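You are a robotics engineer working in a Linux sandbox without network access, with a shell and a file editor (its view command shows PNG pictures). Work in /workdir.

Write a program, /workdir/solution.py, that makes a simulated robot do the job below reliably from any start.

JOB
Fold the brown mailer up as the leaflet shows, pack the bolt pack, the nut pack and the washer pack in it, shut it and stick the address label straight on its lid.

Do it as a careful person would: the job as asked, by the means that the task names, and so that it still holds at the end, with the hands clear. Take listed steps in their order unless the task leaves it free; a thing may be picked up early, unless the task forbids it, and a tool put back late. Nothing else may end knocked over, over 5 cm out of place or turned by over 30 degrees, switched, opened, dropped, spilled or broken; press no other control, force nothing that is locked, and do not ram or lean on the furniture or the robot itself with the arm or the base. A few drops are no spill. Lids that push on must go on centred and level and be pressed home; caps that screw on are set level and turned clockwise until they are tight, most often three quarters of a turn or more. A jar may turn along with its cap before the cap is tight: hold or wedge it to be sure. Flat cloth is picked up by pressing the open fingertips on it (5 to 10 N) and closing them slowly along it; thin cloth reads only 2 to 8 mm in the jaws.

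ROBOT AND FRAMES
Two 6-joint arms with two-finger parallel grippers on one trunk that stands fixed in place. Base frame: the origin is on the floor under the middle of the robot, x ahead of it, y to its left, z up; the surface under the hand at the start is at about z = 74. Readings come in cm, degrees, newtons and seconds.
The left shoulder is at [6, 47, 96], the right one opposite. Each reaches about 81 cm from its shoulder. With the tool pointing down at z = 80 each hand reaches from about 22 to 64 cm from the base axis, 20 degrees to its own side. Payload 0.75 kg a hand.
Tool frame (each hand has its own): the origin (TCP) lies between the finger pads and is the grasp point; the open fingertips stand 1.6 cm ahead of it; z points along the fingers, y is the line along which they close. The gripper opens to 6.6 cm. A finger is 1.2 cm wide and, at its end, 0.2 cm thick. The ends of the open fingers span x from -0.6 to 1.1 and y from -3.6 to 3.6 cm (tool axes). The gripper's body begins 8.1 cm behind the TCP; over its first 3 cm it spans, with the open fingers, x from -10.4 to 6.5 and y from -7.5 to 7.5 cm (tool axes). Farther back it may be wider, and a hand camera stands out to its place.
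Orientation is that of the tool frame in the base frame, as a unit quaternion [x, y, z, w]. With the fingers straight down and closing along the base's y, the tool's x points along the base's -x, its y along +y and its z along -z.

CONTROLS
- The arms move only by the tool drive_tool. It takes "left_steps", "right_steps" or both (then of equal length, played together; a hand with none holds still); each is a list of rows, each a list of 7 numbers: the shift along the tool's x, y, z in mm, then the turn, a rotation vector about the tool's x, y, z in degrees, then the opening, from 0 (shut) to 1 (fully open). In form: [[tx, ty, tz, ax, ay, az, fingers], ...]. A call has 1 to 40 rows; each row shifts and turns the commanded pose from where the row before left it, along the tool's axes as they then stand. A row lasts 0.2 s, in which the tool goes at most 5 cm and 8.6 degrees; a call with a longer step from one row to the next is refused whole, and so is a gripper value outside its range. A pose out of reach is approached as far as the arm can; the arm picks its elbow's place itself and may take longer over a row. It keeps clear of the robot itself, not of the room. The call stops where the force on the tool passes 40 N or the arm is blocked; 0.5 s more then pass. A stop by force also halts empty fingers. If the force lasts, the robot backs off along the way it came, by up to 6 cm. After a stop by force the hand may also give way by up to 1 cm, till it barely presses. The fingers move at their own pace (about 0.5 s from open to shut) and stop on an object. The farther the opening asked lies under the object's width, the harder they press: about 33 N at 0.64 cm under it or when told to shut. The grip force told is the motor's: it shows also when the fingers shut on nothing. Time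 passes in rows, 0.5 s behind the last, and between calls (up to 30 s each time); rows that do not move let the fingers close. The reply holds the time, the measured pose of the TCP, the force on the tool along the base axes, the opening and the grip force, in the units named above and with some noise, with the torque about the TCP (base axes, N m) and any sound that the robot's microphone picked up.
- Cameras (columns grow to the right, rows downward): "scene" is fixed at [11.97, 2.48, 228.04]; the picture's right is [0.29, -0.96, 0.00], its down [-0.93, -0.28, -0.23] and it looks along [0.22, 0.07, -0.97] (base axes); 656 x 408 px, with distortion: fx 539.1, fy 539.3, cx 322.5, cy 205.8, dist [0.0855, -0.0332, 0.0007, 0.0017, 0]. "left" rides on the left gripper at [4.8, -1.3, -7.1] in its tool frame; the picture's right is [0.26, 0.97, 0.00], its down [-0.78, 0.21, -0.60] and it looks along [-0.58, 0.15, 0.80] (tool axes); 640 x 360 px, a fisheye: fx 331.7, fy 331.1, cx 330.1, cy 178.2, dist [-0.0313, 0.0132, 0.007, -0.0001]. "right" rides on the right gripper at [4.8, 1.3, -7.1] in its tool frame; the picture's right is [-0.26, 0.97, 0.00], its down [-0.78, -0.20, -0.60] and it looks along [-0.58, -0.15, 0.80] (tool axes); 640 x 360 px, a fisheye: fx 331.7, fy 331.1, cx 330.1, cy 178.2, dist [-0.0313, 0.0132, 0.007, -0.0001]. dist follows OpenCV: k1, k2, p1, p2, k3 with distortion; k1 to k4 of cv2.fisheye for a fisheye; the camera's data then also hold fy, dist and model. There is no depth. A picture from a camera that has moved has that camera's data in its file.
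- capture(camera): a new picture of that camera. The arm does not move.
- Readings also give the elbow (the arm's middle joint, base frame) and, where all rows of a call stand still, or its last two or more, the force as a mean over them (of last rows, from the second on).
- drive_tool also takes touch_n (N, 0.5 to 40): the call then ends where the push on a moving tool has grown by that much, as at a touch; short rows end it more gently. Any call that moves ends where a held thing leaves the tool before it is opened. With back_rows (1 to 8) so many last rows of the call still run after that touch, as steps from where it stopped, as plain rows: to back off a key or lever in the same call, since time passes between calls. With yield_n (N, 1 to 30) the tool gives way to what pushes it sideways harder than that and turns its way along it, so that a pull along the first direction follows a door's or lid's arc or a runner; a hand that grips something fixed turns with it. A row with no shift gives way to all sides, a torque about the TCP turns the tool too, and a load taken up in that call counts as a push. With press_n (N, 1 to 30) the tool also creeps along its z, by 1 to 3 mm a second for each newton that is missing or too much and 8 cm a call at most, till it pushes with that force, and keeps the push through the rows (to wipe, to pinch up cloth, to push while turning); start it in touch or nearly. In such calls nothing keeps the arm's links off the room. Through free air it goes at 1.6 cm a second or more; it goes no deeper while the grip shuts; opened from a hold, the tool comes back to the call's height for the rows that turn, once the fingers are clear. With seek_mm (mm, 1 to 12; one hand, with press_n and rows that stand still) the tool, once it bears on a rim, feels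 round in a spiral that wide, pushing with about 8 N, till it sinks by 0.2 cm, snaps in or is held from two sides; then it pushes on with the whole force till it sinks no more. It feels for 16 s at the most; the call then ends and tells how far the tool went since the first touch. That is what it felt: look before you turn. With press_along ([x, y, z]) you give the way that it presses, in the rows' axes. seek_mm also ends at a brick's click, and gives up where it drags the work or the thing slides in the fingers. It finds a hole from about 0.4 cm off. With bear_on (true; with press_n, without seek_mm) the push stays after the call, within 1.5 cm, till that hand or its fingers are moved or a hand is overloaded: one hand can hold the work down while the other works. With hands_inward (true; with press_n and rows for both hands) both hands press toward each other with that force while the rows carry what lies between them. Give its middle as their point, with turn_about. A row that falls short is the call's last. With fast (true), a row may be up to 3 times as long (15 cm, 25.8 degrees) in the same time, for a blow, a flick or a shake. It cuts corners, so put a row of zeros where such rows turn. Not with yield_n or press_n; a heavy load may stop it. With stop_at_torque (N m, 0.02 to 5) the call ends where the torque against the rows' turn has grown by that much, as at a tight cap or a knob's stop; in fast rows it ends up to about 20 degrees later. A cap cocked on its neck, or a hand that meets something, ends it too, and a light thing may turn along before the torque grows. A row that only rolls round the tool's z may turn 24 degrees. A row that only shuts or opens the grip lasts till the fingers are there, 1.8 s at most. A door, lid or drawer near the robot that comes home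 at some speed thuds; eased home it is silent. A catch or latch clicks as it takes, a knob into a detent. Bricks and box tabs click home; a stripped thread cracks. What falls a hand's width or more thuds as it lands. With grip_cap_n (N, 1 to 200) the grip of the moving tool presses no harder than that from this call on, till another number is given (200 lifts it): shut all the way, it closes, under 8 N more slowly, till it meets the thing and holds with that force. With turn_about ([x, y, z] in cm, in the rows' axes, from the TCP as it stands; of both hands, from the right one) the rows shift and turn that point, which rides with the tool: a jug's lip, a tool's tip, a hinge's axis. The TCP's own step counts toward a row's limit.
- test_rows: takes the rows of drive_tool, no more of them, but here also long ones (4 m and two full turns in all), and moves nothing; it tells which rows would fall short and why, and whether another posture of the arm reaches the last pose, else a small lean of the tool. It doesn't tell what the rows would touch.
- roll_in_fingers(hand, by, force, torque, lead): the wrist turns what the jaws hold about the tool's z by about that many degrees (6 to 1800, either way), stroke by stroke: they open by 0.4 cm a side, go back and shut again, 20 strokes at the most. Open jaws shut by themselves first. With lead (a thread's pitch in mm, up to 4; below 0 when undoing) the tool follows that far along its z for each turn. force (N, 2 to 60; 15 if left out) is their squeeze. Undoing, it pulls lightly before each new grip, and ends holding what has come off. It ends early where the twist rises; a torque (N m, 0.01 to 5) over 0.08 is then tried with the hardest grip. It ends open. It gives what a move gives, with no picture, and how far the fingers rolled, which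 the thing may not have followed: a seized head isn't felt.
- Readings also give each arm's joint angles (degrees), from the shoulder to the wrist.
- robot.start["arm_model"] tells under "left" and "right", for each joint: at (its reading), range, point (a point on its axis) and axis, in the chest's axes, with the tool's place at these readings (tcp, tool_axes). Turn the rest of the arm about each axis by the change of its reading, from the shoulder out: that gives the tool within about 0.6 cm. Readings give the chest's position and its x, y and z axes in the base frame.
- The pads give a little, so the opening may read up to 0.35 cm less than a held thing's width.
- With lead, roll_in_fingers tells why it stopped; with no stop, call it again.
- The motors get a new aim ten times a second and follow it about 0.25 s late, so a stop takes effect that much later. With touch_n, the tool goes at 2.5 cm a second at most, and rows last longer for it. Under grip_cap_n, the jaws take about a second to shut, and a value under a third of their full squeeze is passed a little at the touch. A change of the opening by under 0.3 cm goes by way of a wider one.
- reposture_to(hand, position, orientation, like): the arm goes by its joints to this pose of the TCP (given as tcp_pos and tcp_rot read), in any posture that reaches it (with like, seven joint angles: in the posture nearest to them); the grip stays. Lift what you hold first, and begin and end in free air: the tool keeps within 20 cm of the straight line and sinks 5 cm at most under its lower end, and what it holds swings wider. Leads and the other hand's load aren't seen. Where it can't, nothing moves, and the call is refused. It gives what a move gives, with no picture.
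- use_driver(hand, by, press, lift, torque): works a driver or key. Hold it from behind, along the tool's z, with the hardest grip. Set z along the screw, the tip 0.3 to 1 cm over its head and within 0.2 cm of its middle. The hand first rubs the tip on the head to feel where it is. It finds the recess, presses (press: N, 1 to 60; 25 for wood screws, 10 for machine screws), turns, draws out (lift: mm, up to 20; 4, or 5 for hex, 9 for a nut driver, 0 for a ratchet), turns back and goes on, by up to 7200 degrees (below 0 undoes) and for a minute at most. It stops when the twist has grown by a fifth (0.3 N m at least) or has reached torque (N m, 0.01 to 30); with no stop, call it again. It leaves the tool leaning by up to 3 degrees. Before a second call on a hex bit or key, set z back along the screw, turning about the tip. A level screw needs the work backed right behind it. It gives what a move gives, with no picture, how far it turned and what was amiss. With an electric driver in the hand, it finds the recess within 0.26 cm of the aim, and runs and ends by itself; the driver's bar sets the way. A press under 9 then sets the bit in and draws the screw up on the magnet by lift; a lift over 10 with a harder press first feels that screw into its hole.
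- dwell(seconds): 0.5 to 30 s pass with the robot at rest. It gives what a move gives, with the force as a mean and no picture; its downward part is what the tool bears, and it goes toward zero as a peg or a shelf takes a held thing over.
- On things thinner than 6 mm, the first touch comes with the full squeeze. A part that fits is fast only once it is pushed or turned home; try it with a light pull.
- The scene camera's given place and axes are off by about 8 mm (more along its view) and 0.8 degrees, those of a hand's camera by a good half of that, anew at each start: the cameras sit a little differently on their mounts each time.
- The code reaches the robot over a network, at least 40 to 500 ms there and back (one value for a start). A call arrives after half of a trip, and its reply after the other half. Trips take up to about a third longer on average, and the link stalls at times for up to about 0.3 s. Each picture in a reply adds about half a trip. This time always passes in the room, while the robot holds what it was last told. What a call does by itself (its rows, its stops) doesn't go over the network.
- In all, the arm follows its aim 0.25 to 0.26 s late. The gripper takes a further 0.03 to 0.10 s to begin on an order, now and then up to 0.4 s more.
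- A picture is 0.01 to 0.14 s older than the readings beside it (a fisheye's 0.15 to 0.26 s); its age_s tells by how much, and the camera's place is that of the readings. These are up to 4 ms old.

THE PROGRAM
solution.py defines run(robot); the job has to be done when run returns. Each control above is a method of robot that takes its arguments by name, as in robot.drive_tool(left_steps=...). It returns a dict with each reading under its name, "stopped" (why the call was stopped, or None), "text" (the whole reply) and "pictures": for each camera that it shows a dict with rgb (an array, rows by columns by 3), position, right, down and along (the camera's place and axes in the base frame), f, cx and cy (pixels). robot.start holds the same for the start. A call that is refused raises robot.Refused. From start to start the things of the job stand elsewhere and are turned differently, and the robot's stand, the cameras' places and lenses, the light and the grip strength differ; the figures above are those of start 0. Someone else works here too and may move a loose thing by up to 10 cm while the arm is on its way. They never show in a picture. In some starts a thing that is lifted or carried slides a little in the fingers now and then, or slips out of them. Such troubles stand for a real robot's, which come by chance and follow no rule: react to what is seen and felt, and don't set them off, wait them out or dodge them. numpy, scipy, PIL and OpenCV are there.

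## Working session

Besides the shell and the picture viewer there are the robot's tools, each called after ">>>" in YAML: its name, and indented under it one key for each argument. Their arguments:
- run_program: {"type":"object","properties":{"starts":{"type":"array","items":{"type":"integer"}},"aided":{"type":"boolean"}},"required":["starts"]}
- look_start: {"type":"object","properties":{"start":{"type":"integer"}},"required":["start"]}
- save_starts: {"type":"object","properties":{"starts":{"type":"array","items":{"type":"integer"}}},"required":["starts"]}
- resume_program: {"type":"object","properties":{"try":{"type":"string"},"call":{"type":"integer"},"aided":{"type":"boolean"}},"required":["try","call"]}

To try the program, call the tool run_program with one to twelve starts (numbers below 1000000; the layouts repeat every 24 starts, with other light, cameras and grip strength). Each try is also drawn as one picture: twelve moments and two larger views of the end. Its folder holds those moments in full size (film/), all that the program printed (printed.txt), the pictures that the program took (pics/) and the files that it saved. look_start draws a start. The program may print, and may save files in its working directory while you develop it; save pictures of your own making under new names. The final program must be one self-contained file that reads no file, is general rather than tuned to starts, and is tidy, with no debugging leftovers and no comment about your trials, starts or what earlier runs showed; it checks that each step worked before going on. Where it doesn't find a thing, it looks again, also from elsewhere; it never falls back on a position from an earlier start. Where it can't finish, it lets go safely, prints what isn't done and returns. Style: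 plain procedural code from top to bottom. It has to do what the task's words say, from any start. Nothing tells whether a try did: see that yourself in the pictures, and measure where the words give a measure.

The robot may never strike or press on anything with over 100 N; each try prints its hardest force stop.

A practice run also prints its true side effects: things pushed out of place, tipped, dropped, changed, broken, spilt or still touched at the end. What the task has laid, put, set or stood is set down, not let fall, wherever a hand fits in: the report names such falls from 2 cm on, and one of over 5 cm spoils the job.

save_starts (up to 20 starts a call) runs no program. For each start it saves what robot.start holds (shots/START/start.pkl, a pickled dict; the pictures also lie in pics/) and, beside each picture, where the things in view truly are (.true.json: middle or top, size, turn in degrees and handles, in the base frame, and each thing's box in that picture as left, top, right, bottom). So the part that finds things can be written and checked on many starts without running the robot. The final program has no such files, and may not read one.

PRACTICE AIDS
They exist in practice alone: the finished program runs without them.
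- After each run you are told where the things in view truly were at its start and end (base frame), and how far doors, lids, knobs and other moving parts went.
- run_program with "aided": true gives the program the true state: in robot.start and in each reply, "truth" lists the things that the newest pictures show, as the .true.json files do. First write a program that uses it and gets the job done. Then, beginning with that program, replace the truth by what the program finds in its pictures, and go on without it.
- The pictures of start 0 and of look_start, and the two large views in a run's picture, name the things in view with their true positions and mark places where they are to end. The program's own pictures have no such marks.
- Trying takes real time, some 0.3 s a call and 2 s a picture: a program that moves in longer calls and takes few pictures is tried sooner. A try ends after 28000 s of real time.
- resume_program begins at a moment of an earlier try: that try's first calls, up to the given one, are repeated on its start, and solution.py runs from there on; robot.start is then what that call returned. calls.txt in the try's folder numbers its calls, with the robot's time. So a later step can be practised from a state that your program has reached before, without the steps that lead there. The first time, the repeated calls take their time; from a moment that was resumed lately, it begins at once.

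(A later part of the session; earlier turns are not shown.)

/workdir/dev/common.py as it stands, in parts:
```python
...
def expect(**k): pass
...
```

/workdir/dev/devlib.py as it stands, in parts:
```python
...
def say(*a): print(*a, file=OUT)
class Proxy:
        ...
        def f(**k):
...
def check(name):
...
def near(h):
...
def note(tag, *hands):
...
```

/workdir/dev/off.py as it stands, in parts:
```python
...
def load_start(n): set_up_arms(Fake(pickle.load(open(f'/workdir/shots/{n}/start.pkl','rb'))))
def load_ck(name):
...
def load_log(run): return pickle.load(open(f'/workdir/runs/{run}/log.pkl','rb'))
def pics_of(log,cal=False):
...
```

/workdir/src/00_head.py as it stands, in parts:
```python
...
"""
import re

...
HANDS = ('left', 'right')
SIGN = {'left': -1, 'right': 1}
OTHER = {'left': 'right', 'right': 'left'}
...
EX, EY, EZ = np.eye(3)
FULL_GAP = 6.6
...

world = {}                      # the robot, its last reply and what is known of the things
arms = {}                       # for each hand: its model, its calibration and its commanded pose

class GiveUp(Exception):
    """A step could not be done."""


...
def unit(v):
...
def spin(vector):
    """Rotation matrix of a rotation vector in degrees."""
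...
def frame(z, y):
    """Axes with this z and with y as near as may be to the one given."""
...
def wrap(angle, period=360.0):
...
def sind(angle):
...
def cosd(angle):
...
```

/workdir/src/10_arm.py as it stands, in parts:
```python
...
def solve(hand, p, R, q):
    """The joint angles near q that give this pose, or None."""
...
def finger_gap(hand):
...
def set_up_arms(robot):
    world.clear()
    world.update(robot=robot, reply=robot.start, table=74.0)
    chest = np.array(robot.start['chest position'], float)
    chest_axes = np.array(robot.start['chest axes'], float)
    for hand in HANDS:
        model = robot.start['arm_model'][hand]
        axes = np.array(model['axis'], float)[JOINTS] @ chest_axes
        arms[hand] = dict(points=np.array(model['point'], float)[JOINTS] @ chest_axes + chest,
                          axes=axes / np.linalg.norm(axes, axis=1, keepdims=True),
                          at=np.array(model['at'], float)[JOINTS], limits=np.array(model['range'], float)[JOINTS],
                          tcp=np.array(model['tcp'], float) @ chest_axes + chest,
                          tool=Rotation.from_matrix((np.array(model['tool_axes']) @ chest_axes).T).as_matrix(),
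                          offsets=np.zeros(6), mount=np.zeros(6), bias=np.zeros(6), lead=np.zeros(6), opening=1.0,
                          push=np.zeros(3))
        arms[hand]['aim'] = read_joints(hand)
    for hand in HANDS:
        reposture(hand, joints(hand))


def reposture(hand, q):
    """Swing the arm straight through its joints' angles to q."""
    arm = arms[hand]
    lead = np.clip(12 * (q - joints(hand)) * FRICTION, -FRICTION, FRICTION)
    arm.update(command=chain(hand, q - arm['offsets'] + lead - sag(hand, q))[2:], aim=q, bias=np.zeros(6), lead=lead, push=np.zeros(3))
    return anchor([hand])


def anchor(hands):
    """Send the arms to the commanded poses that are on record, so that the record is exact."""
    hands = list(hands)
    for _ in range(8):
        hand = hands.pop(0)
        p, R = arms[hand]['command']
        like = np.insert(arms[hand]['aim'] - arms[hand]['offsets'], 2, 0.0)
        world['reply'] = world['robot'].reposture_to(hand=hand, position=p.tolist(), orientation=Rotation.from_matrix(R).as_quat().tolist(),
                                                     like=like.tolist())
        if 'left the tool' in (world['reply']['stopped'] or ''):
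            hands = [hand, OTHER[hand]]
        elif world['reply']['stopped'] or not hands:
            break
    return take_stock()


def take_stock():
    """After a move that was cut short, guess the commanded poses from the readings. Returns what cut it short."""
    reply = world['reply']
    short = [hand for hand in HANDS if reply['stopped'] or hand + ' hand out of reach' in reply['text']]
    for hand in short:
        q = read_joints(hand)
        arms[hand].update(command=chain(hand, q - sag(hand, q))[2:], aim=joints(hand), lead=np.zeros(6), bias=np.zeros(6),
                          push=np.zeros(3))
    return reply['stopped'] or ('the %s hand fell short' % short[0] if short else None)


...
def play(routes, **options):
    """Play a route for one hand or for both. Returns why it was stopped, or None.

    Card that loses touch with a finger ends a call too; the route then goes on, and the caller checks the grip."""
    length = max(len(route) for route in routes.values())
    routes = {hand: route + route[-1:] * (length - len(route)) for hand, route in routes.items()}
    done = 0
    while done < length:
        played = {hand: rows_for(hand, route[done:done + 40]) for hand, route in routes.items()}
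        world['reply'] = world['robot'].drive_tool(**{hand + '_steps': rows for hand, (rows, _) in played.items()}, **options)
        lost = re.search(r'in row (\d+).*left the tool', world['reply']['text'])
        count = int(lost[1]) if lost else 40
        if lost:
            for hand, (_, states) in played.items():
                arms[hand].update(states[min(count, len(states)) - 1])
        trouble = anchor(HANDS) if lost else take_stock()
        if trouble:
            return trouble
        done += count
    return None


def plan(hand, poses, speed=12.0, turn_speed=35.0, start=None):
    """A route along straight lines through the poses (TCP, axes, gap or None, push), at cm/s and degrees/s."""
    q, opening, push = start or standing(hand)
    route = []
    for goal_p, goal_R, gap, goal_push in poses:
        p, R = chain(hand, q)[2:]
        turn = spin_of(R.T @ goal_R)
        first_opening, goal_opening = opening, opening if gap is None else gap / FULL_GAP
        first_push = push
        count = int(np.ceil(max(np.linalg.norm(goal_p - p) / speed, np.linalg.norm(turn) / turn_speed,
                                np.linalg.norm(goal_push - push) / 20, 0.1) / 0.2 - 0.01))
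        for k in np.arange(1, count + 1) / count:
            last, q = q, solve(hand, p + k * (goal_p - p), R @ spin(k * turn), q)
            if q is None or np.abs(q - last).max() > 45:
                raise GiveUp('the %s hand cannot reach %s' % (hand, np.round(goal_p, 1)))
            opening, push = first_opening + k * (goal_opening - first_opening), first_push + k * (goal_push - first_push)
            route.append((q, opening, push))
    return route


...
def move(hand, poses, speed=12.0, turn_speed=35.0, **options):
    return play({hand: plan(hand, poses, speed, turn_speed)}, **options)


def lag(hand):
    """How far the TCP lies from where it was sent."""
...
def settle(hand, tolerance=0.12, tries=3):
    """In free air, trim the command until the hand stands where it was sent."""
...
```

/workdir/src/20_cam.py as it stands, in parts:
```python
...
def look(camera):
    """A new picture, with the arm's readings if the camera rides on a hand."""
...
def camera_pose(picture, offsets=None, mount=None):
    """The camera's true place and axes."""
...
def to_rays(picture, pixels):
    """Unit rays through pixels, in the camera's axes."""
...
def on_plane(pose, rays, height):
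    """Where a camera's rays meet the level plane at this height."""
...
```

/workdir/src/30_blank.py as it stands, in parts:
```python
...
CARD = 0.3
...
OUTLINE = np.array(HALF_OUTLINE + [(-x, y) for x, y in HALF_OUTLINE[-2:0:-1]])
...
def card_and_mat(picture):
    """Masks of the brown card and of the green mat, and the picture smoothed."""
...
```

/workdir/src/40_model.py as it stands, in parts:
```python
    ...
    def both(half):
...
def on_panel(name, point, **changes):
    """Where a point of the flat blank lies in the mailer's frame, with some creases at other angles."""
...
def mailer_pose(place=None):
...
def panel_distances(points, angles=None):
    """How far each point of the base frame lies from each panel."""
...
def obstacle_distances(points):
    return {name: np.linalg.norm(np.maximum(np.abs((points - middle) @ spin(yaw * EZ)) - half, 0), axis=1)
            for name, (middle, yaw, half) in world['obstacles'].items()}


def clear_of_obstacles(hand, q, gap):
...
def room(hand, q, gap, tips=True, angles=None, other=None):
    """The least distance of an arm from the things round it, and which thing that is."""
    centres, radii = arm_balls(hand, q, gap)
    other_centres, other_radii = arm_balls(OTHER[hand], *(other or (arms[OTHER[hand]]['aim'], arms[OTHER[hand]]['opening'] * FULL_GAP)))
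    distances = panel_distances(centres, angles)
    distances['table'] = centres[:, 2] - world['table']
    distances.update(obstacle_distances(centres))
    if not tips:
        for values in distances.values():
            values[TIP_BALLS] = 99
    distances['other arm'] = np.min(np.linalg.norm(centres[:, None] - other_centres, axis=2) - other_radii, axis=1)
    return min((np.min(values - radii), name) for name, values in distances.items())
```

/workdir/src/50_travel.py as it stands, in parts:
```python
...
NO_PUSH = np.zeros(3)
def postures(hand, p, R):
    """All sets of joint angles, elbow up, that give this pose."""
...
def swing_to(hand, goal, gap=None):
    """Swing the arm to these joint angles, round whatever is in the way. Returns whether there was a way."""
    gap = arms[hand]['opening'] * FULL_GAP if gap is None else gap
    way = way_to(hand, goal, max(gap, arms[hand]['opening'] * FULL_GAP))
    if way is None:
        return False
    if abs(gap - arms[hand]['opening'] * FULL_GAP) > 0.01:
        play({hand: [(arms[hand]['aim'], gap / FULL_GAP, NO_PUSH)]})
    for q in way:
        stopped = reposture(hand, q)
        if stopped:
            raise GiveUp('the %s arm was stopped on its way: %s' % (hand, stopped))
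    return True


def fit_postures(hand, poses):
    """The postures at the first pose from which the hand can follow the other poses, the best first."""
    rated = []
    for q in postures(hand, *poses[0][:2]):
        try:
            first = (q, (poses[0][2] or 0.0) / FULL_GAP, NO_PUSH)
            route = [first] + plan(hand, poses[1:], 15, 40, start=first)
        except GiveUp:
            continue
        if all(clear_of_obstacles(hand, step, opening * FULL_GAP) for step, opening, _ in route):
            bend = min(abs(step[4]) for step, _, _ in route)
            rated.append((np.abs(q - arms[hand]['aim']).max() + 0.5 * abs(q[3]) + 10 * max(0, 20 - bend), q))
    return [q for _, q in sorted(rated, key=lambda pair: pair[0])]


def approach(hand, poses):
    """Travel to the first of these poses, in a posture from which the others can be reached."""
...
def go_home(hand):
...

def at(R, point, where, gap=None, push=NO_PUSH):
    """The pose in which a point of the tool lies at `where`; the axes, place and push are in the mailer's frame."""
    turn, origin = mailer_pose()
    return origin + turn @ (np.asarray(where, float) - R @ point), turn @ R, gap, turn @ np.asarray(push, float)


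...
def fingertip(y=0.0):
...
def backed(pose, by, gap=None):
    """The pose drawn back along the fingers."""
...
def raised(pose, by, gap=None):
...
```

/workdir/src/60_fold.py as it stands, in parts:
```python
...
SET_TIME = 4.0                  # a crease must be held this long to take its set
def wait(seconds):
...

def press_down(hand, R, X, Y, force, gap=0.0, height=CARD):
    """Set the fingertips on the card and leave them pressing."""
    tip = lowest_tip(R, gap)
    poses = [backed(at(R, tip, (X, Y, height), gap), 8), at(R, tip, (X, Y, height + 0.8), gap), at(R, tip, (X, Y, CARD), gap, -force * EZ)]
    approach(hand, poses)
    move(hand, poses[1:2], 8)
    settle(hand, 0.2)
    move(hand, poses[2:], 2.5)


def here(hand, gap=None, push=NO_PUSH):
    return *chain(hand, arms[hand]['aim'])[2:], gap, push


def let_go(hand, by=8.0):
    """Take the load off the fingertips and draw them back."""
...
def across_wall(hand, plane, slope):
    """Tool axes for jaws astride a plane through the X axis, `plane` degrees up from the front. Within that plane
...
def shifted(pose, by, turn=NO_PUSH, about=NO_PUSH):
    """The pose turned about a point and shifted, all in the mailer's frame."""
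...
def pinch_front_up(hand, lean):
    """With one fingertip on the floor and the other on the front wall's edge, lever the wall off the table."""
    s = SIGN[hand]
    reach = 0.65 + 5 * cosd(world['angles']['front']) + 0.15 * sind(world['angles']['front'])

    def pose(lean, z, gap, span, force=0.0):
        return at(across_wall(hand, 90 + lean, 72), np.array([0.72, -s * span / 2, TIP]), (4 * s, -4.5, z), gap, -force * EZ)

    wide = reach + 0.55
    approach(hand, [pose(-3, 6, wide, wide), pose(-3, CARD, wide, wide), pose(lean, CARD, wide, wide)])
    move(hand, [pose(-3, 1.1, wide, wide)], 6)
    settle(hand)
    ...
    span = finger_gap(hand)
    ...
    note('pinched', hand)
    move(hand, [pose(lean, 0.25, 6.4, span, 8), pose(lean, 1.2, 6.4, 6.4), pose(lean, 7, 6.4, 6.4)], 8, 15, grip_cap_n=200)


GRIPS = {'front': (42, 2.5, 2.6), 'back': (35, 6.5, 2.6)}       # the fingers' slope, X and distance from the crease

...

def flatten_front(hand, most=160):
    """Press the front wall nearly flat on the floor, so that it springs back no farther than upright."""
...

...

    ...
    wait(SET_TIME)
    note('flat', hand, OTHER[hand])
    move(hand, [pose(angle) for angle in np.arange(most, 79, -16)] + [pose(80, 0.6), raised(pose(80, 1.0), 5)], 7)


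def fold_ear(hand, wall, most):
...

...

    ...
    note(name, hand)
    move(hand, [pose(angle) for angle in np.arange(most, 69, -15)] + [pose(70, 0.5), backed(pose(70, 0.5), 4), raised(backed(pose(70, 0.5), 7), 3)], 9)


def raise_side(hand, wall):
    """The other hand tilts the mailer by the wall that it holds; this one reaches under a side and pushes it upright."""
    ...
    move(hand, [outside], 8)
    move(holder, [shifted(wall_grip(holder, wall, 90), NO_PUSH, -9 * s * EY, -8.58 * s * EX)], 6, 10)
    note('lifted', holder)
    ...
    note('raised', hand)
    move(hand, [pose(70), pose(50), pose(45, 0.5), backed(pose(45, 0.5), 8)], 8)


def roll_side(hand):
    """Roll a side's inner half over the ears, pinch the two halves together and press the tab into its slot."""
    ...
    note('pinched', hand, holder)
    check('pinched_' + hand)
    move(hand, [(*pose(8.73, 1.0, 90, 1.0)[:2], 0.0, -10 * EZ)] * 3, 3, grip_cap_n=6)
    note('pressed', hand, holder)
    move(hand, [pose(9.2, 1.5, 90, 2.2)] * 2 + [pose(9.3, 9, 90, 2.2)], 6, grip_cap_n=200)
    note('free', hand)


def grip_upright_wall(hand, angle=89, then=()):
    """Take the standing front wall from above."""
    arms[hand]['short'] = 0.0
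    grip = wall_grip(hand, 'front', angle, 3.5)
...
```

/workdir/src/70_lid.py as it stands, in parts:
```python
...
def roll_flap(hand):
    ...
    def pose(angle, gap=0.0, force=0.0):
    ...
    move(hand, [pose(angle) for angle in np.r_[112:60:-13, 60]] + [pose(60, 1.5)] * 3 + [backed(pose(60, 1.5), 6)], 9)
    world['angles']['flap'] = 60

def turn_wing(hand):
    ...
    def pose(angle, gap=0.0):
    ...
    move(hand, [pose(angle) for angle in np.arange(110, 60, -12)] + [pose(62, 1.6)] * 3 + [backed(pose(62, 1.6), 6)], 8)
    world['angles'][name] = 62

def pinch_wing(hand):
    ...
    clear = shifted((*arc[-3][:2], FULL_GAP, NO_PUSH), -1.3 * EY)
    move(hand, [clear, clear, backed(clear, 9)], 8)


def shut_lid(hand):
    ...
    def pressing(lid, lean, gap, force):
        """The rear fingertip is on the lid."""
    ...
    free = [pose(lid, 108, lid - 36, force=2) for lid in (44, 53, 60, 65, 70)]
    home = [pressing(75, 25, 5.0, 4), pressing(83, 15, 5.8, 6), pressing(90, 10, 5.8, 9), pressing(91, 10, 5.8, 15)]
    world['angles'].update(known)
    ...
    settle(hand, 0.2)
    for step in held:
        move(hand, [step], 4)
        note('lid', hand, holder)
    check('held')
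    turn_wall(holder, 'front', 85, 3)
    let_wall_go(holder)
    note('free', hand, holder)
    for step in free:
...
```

```bash
cd /workdir && cp -r src src_064 && python3 - <<'E'
import re
def sub(f,a,b,n=1):
    s=open(f).read(); assert a in s,(f,a); open(f,'w').write(s.replace(a,b) if n==0 else s.replace(a,b,n))
sub('src/00_head.py','''    """A step could not be done."""
''','''    """The job cannot be finished."""


class Setback(Exception):
    """A move went wrong, and its step is to be tried again."""
''')
# arms
sub('src/10_arm.py',"push=np.zeros(3))\n        arms[hand]['aim']","push=np.zeros(3), held=None)\n        arms[hand]['aim']")
sub('src/10_arm.py','''    """After a move that was cut short, guess the commanded poses from the readings. Returns what cut it short."""''','''    """After a move that was cut short, guess the commanded poses from the readings."""''')
sub('src/10_arm.py','''    return reply['stopped'] or ('the %s hand fell short' % short[0] if short else None)
''','''    if reply['stopped']:
        raise Setback(reply['stopped'])
''')
sub('src/10_arm.py',"    return anchor([hand])","    anchor([hand])")
sub('src/10_arm.py',"    return take_stock()","    take_stock()")
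sub('src/10_arm.py',"Play a route for one hand or for both. Returns why it was stopped, or None.","Play a route for one hand or for both.")
sub('src/10_arm.py','''        trouble = anchor(HANDS) if lost else take_stock()
        if trouble:
            return trouble
        done += count
    return None
''','''            anchor(HANDS)
        else:
            take_stock()
        done += count
''')
sub('src/10_arm.py',"raise GiveUp('the %s hand cannot","raise Setback('the %s hand cannot")
sub('src/10_arm.py',"    return play({hand: plan(hand, poses, speed, turn_speed)}, **options)","    play({hand: plan(hand, poses, speed, turn_speed)}, **options)")
sub('src/10_arm.py',"world.update(robot=robot, reply=robot.start, table=74.0)","world.update(robot=robot, reply=robot.start, table=74.0, place=None, packs={}, obstacles={'trunk': TRUNK})")
sub('src/00_head.py',"\nworld = {}","TRUNK = (np.array([-10.0, 0, 60]), np.eye(3), np.array([26.5, 60, 23.5]))      # middle, axes and half size\n\nworld = {}")
sub('src/40_model.py','''np.abs((points - middle) @ spin(yaw * EZ)) - half, 0), axis=1)
            for name, (middle, yaw, half)''','''np.abs((points - middle) @ axes) - half, 0), axis=1)
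            for name, (middle, axes, half)''')
sub('src/40_model.py',"    distances = panel_distances(centres, angles)\n","    distances = {} if world['place'] is None else panel_distances(centres, angles)\n")
sub('src/50_travel.py','''        stopped = reposture(hand, q)
        if stopped:
            raise GiveUp('the %s arm was stopped on its way: %s' % (hand, stopped))
''','''        reposture(hand, q)
''')
sub('src/50_travel.py',"except GiveUp:","except Setback:")
sub('src/50_travel.py',"raise GiveUp","raise Setback",0)
sub('src/50_travel.py','''def at(R, point, where, gap=None, push=NO_PUSH):''','''def at(R, point, where, gap=None, push=NO_PUSH, place=None):''')
sub('src/50_travel.py','''    turn, origin = mailer_pose()
    return origin + turn @ (np''','''    turn, origin = mailer_pose(place)
    return origin + turn @ (np''')
sub('src/50_travel.py','''def at(R,''','''def look_from(hand, eye, target):
    """A picture of the target taken from this spot, or from one nearer to the arm's shoulder."""
    s, shoulder = SIGN[hand], arms[hand]['points'][0]
    mount = frame([-0.58, -0.15 * s, 0.8], [-0.78, -0.2 * s, -0.6])
    for nearer in (0, 6, 12):
        spot = eye + nearer * unit((shoulder - eye) * [1, 1, 0]) + 0.4 * nearer * EZ
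        rolls = [frame(target - spot, EX + 0.1 * EY) @ spin(roll * EZ) @ mount.T for roll in range(0, 360, 45)]
        choices = [q for R in rolls for q in postures(hand, spot - R @ [4.8, 1.3 * s, -7.1], R)]
        for q in sorted(choices, key=lambda q: np.abs(q - arms[hand]['aim']) @ [1, 1, 1, 0.7, 0.7, 0.5] + 0.3 * abs(q[3])):
            if room(hand, q, FULL_GAP)[0] > 2.0 and clear_of_obstacles(hand, q, FULL_GAP) and swing_to(hand, q, FULL_GAP):
                return look(hand)
    raise Setback('the %s camera cannot get a view of %s' % (hand, np.round(target)))


def in_base(point):
    """A point of the mailer's frame in the base frame."""
    axes, origin = mailer_pose()
    return origin + axes @ np.asarray(point, float)


def at(R,''')
# folding: grips
s=open('src/60_fold.py').read()
s=s[:s.index('def press_down')]+s[s.index('def here('):]
a,b=s.index("GRIPS = {"),s.index("def flatten_front")
s=s[:a]+'''GRIPS = {'front': ('front', 42, 2.5, 2.6), 'high': ('front', 42, 3.6, 3.3), 'back': ('back', 35, 6.5, 2.6)}


def choose_grip(hand, grip):
    """Note which wall the hand is to hold, the fingers' slope, their X and their distance from the crease."""
    wall, slope, X, up = GRIPS[grip]
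    arms[hand].update(grip=grip, wall=wall, slope=slope, X=X * SIGN[hand], up=up, held=None)


def wall_grip(hand, angle, gap=0.0, force=0.0):
    """The pose in which a hand holds its wall at this angle."""
    arm = arms[hand]
    front = arm['wall'] == 'front'
    where = on_panel(arm['wall'], (arm['X'], (5.15 + arm['up']) * (-1 if front else 1), CARD / 2), **{arm['wall']: angle})
    return at(across_wall(hand, angle if front else 180 - angle, arm['slope']), fingertip(), where, gap, -force * EZ, arm['held'])


def holds(hand):
    return arms[hand]['held'] is not None and 0.08 < finger_gap(hand) < 0.7


def check_hold(hand):
    if not holds(hand):
        raise Setback('the %s hand has no hold on the %s wall' % (hand, arms[hand]['wall']))


def turn_wall(hand, angle, force=6.0):
    """Turn the gripped wall about its crease."""
    first = world['angles'][arms[hand]['wall']]
    move(hand, [wall_grip(hand, a, force=force) for a in np.linspace(first, angle, 2 + int(abs(angle - first) / 10))], 8)
    check_hold(hand)
    world['angles'][arms[hand]['wall']] = angle


def overfold(hand):
    """Turn the gripped wall well past upright and let the crease take its set. On the way, the crease is
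    pressed on the table, which tells how far from it the fingers truly are."""
    turn_wall(hand, 85)
    note('seat', hand)
    arms[hand]['up'] += np.clip(lag(hand)[2], -0.5, 2.0)
    turn_wall(hand, 132)
    wait(SET_TIME)
    note('set', hand)
    turn_wall(hand, 82)
    world['set'].add(arms[hand]['wall'])


def grip_low_front(hand):
    """Get the jaws astride the front wall, which has hardly left the table, and shut them."""
    choose_grip(hand, 'front')
    arm, first = arms[hand], world['angles']['front']
    plane = max(52, first)
    depth = min(5 - arm['up'], (5 * sind(first) - 0.65) / sind(plane))
    arm['up'] = 5 - depth

    def astride(angle, gap, clear):
        R, edge = across_wall(hand, plane, arm['slope']), on_panel('front', (arm['X'], -10.15, 0), front=angle)
        return at(R, fingertip(SIGN[hand] * gap / 2), edge + depth * np.array([0, cosd(plane), -sind(plane)]) - clear * EY, gap)

    touching = 0.3 + depth * np.tan(np.radians(plane - first))
    before = astride(first, touching + 2.6, 1.3)
    closing = [astride(first, touching + 2.6 * k, 0.2 + 1.1 * k) for k in np.linspace(1, 0, 7)]
    closing += [astride(first + k * (plane - first), (1 - k) * touching, 0.0) for k in np.linspace(0, 1, 6)[1:]]
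    line_up(hand, [raised(backed(before, 4), 4), before] + [wall_grip(hand, angle) for angle in np.linspace(plane, 132, 8)])
    move(hand, [backed(before, 2)], 8)
    settle(hand)
    move(hand, closing + closing[-1:] * 3, 4)
    note('gripped', hand)
    arm['held'] = world['place']
    check_hold(hand)
    expect(front=plane)


def hold(hand, grip):
    """Have this hand, and not the other, hold a standing wall upright."""
    if not (holds(hand) and arms[hand]['grip'] == grip):
        let_wall_go(hand)
        choose_grip(hand, grip)
        if holds(OTHER[hand]) and arms[OTHER[hand]]['wall'] == arms[hand]['wall']:
            let_wall_go(OTHER[hand])
        astride = wall_grip(hand, world['angles'][arms[hand]['wall']], 3.5)
        line_up(hand, [raised(backed(astride, 5), 3), astride])
        move(hand, [raised(backed(astride, 2.5), 1.5), astride], 7)
        settle(hand, 0.2)
        move(hand, [here(hand, 0.0)] * 3)
        arms[hand]['held'] = world['place']
        turn_wall(hand, 89, 12)
        note('holding', hand)
    let_wall_go(OTHER[hand])


def let_wall_go(hand, by=9.0):
    if arms[hand]['held'] is not None:
        arms[hand]['held'] = None
        clear = backed(here(hand, 2.5), by)
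        move(hand, [here(hand, 2.5)] * 3 + [clear, raised(clear, 2)], 9)


def level_mailer(hand):
    """Slacken the grip for a moment, so that the mailer lies flat on the table again."""
    move(hand, [wall_grip(hand, 90, 1.2)] * 5 + [wall_grip(hand, 90)] * 4 + [wall_grip(hand, 90, force=10)])
    check_hold(hand)


def carry(hand, place):
    """Slide the mailer by the gripped wall to this place."""
    first, poses = arms[hand]['held'], []
    change = np.r_[place[:2] - world['place'][:2], wrap(place[2] - world['place'][2])]
    for k in np.linspace(0, 1, 6):
        arms[hand]['held'] = first + k * change
        poses.append(wall_grip(hand, world['angles'][arms[hand]['wall']]))
    move(hand, poses, 6, 20)
    world['place'] = place
    check_hold(hand)


def grip_back_wall(hand):
    """The other hand tips the blank up by its front wall, so that this one can get astride the back wall."""
    holder, lift = OTHER[hand], 4.0 * EZ - 1.0 * EY + 2.0 * SIGN[hand] * EX
    choose_grip(hand, 'back')
    middle = on_panel('back', (0, 5.15 + arms[hand]['up'], CARD / 2), back=0)
    grip = shifted(wall_grip(hand, 0, FULL_GAP), NO_PUSH, 28 * EX, middle)
    grip = shifted(grip, lift, 12 * EX, -5.15 * EY)
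    approach(hand, [shifted(grip, 9 * SIGN[hand] * EX), grip] + [wall_grip(hand, angle) for angle in np.linspace(60, 132, 8)])
    move(holder, [shifted(wall_grip(holder, 35), lift)], 6)
    note('tipped', holder)
    check_hold(holder)
    move(hand, [grip], 7)
    move(hand, [here(hand, 0.0)] * 4)
    note('astride', hand, holder)
    arms[hand]['held'] = world['place']
    check_hold(hand)
    let_wall_go(holder, 4.5)
    move(hand, [raised(wall_grip(hand, 50), 2), wall_grip(hand, 60)], 6)
    expect(back=60, front=70)
    go_home(holder)


'''+s[b:]
s=s[:s.index('\n\ndef grip_upright_wall')]
s=s.replace("def raise_side(hand, wall):","def raise_side(hand):").replace("wall_grip(holder, wall, 90","wall_grip(holder, 90")
s=s.replace("""    move(hand, [pose(70), pose(50), pose(45, 0.5), backed(pose(45, 0.5), 8)], 8)
""","""    move(hand, [pose(70), pose(50), pose(45, 0.5), backed(pose(45, 0.5), 8)], 8)
    level_mailer(holder)
    expect(**{name: 50})
""")
s=s.replace("""raised(pose(80, 1.0), 5)], 7)
""","""raised(pose(80, 1.0), 5)], 7)
    expect(front=88)
""")
s=s.replace("""raised(backed(pose(70, 0.5), 7), 3)], 9)
""","""raised(backed(pose(70, 0.5), 7), 3)], 9)
    expect(**{name: 86})
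""")
s=s.replace("    check('pinched_' + hand)\n","").replace("    note('free', hand)\n","    expect(**{hand + part: 90 for part in (' outer', ' top', ' inner', ' front ear', ' back ear')}, front=90)\n")
s=s.replace("    approach(hand, [pose(-3, 6, wide, wide),","    line_up(hand, [pose(-3, 6, wide, wide),")
s=s.replace("pose(lean, 7, 6.4, 6.4)], 8, 15, grip_cap_n=200)\n","pose(lean, 7, 6.4, 6.4)], 8, 15, grip_cap_n=200)\n    expect(front=min(world['angles']['front'] + 14, 30))\n")
open('src/60_fold.py','w').write(s)
s=open('src/70_lid.py').read()
s=s.replace("world['angles']['flap'] = 60","expect(flap=64)").replace("world['angles'][name] = 62","expect(**{name: 63})")
s=s.replace("backed(clear, 9)], 8)\n","backed(clear, 9)], 8)\n    expect(**{hand + ' wing': 98})\n")
s=s.replace("turn_wall(holder, 'front', 85, 3)","turn_wall(holder, 85, 3)")
s=s.replace("""    for step in held:
        move(hand, [step], 4)
        note('lid', hand, holder)
    check('held')
""","""    move(hand, held, 4)
    note('lid', hand, holder)
""")
a=s.index("    note('free', hand, holder)")
s=s[:a]+'''    move(hand, free, 4)
    note('entered', hand)
    move(hand, home, 3)
    note('home', hand)
    wait(SET_TIME)
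    let_go(hand)
    expect(lid=92, flap=88, back=89, front=86)
'''
s=s.replace("pressing(91, 10, 5.8, 15)","pressing(91, 10, 5.8, 11)")
open('src/70_lid.py','w').write(s)
E
cat > src/55_blank.py <<'E'


# ---------------------------------------------------------------- taking stock of the table

def calibration_views(hand, centre):
    """Postures that show the blank to the hand's camera from several sides."""
    s, views = SIGN[hand], []
    out = unit((centre - arms[hand]['points'][0]) * [1, 1, 0])
    across = np.cross(EZ, out)
    for roll, tilt, side, distance in ((-20, 10, 0, 27), (40, 5, 22, 26), (95, 25, -10, 30), (115, 30, 5, 26), (30, 15, -28, 27)):
        for more in (0, 10, 20):
            R = spin(-s * side * out) @ spin(-(tilt + more) * across) @ frame(-EZ, spin(s * (50 - roll) * EZ) @ across)
            p = centre - R @ (distance * np.array([-0.58, -0.15 * s, 0.8]) + [4.8, 1.3 * s, -7.1])
            q = solve(hand, p, R, [50, 30, 80, 0, 60, 0])
            if q is not None and p[2] > world['table'] + 10.5 and clear_of_obstacles(hand, q, FULL_GAP):
                views.append(q)
                break
    return views


def leaflet_foot(pictures, near=None):
    """The point and the direction of the line on which the leaflet stands, from where white paper borders on the mat."""
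    points = []
    for picture in pictures:
        _, mat, smooth = card_and_mat(picture)
        light = smooth.min(axis=2)
        white = (light > 1.3 * np.median(smooth[mat].max(axis=1))) & (light > 0.72 * smooth.max(axis=2))
        white = cv2.morphologyEx(white.astype(np.uint8), cv2.MORPH_OPEN, np.ones((2, 2), np.uint8))
        y, x = np.nonzero((cv2.dilate(white, np.ones((3, 3), np.uint8)) > white) & (cv2.dilate(mat.astype(np.uint8), np.ones((5, 5), np.uint8)) > 0))
        if len(x):
            points.append(on_plane(camera_pose(picture), to_rays(picture, np.c_[x, y]), world['table'])[:, :2])
    points = np.unique(np.round(np.vstack(points + [np.zeros((0, 2))]) * 2), axis=0) / 2
    points = points[(np.abs(points[:, 1]) < 45) & (np.abs(points[:, 0] - (near[0][0] if near else 68)) < (8 if near else 22))]
    best = (16, None)
    for slant in np.arange(-16, 17, 1.0):
        along, across = (points @ spin(slant * EZ)[:2, :2]).T[::-1]
        for x in np.arange(46, 90, 0.5):
            covered = np.unique(np.round(along[np.abs(across - x) < 0.6]))
            score = len(covered) - 0.6 * max(0, x - 76) * 2
            if score > best[0]:
                best = (score, (spin(slant * EZ) @ [x, np.median(covered), 0] + world['table'] * EZ, slant))
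    return best[1]


def mark_leaflet(foot):
    world['leaflet'] = foot
    axes = spin(foot[1] * EZ) @ spin(15 * EY)
    world['obstacles']['leaflet'] = (foot[0] + axes @ [5, 0, 15], axes, np.array([5, 27, 17]))


def mark_label(label):
    world['label'] = label
    axes = spin(label[2] * EZ)
    world['obstacles']['feeder'] = (np.r_[label[:2], label[3] - 4] + axes @ [0, 4.6, 0], axes, np.array([6, 5.7, 3.7]))


def feeder_edge():
    """How far to the left the feeder reaches."""
    middle, axes, half = world['obstacles']['feeder']
    return middle[1] + np.abs(axes[1]) @ half


# ---------------------------------------------------------------- sliding the blank to where both hands can work on it

def kept_clear(place):
    """The place, shifted so that the flat blank touches neither the leaflet nor the feeder."""
    corners = OUTLINE @ spin(place[2] * EZ)[:2, :2].T + place[:2]
    foot, slant = world['leaflet']
    ahead = np.array([cosd(slant), sind(slant)])
    return place - [max(0, np.max((corners - foot[:2]) @ ahead) + 1.2), min(0, corners[:, 1].min() - feeder_edge() - 1.5), 0]


def first_place():
    """Where the front and the back wall are raised: the nearer the leaflet, the more the blank is turned to keep the right wrist off the trunk."""
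    for turn in np.arange(0, 36, 5.0):
        place = kept_clear(np.array([43.0, tray_place()[1] - 0.1 * turn, turn - 90]))
        if place[0] > 41.5 - 0.3 * turn:
            break
    return place


def tray_place():
    return np.array([43.5, max(4.0, feeder_edge() + 29), -90.0])


def lid_place():
    return np.array([42.0, max(2.0, feeder_edge() + 26), -90.0])


def slide_blank(goal):
    """Press the fingertips on the blank and take it as far toward the goal as one stroke can."""
    first, middle = world['place'], np.array([0, 4.0, 0])
    turn = wrap(goal[2] - first[2])
    ends = [place[:2] + (spin(place[2] * EZ) @ middle)[:2] for place in (first, goal)]
    path = [first]
    for k in np.linspace(0, 1, 2 + int(max(abs(turn) / 12, np.linalg.norm(ends[1] - ends[0]) / 4))):
        yaw = first[2] + k * turn
        path.append(kept_clear(np.r_[ends[0] + k * (ends[1] - ends[0]) - (spin(yaw * EZ) @ middle)[:2], yaw]))
    strokes = []
    for hand, spot, roll in product(HANDS, ((0, 0), (0, 15), (11, 0), (-11, 0), (0, -7.6)), range(0, 360, 90)):
        poses = [at(spin(roll * EZ) @ frame(-EZ, EY), fingertip(), (*spot, CARD), 3.0, -13 * EZ, place) for place in path]
        q, count = None, 0
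        for p, R, _, _ in poses:
            q = next(iter(postures(hand, p, R)), None) if q is None else solve(hand, p, R, q)
            if q is None or q[2] < 32 or not clear_of_obstacles(hand, q, 3.0):
                break
            count += 1
        strokes.append((count - 0.01 * np.hypot(spot[0], spot[1] - 4), hand, poses[:count]))
    _, hand, poses = max(strokes, key=lambda stroke: stroke[0])
    if len(poses) < 3:
        raise Setback('neither hand can slide the blank')
    say('stroke', hand, len(poses), len(path))
    go_home(OTHER[hand])
    line_up(hand, [raised(poses[0], 5), *poses])
    move(hand, [raised(poses[0], 0.7), poses[0]], 6)
    move(hand, poses[1:] + poses[-1:], 9)
    world['place'] = path[len(poses) - 1]
    note('slid', hand)
    let_go(hand, 6)
    inspect(hand, loose=True)
E
sed -i 's/^import re$/import re\nfrom itertools import product/' src/00_head.py
cat > /tmp/t.py <<'E'
exec(open('/workdir/dev/off.py').read())
for n in range(24):
    load_start(n); st=world['robot'].start; p=dict(st['pictures']['scene'],camera='scene')
    t=time.time(); f=leaflet_foot([p]); print(n,f and (f[0].round(1).tolist(),f[1]),'%.1f'%(time.time()-t),end=' | ')
for run in ('015_start20',):
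    log=load_log(run); P=pics_of(log); load_ck('015_start20/cal'); print(leaflet_foot([p for p in P if p['camera']!='scene'],(np.array([70,0,74]),0)))
E
python3 /tmp/t.py
```

```text
0 ([73.3, -5.3, 74.0], np.float64(-3.0)) 0.1 | 1 ([66.5, -11.0, 74.0], np.float64(-3.0)) 0.1 | 2 ([61.5, -7.0, 74.0], np.float64(0.0)) 0.1 | 3 ([58.2, 4.4, 74.0], np.float64(-8.0)) 0.1 | 4 ([73.3, -0.1, 74.0], np.float64(5.0)) 0.1 | 5 ([68.8, 2.6, 74.0], np.float64(-13.0)) 0.1 | 6 ([60.2, -10.0, 74.0], np.float64(1.0)) 0.1 | 7 ([68.6, -9.9, 74.0], np.float64(3.0)) 0.1 | 8 ([73.6, -0.9, 74.0], np.float64(2.0)) 0.1 | 9 ([62.4, -2.7, 74.0], np.float64(10.0)) 0.1 | 10 ([67.0, -11.0, 74.0], np.float64(0.0)) 0.1 | 11 ([57.2, -14.0, 74.0], np.float64(-4.0)) 0.1 | 12 ([63.7, -5.3, 74.0], np.float64(2.0)) 0.1 | 13 ([61.3, 6.6, 74.0], np.float64(2.0)) 0.1 | 14 ([64.3, 6.4, 74.0], np.float64(3.0)) 0.1 | 15 ([70.9, -1.8, 74.0], np.float64(5.0)) 0.1 | 16 ([64.9, 3.0, 74.0], np.float64(4.0)) 0.1 | 17 ([61.6, 7.3, 74.0], np.float64(4.0)) 0.1 | 18 ([61.5, -1.5, 74.0], np.float64(0.0)) 0.1 | 19 ([67.0, -20.0, 74.0], np.float64(0.0)) 0.1 | 20 ([73.6, 0.5, 74.0], np.float64(-7.0)) 0.1 | 21 ([65.9, -5.1, 74.0], np.float64(3.0)) 0.1 | 22 ([66.9, 7.2, 74.0], np.float64(-5.0)) 0.1 | 23 ([67.0, -4.3, 74.0], np.float64(4.0)) 0.1 | (array([73.48, -0.77, 74.  ]), np.float64(-10.0))
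```

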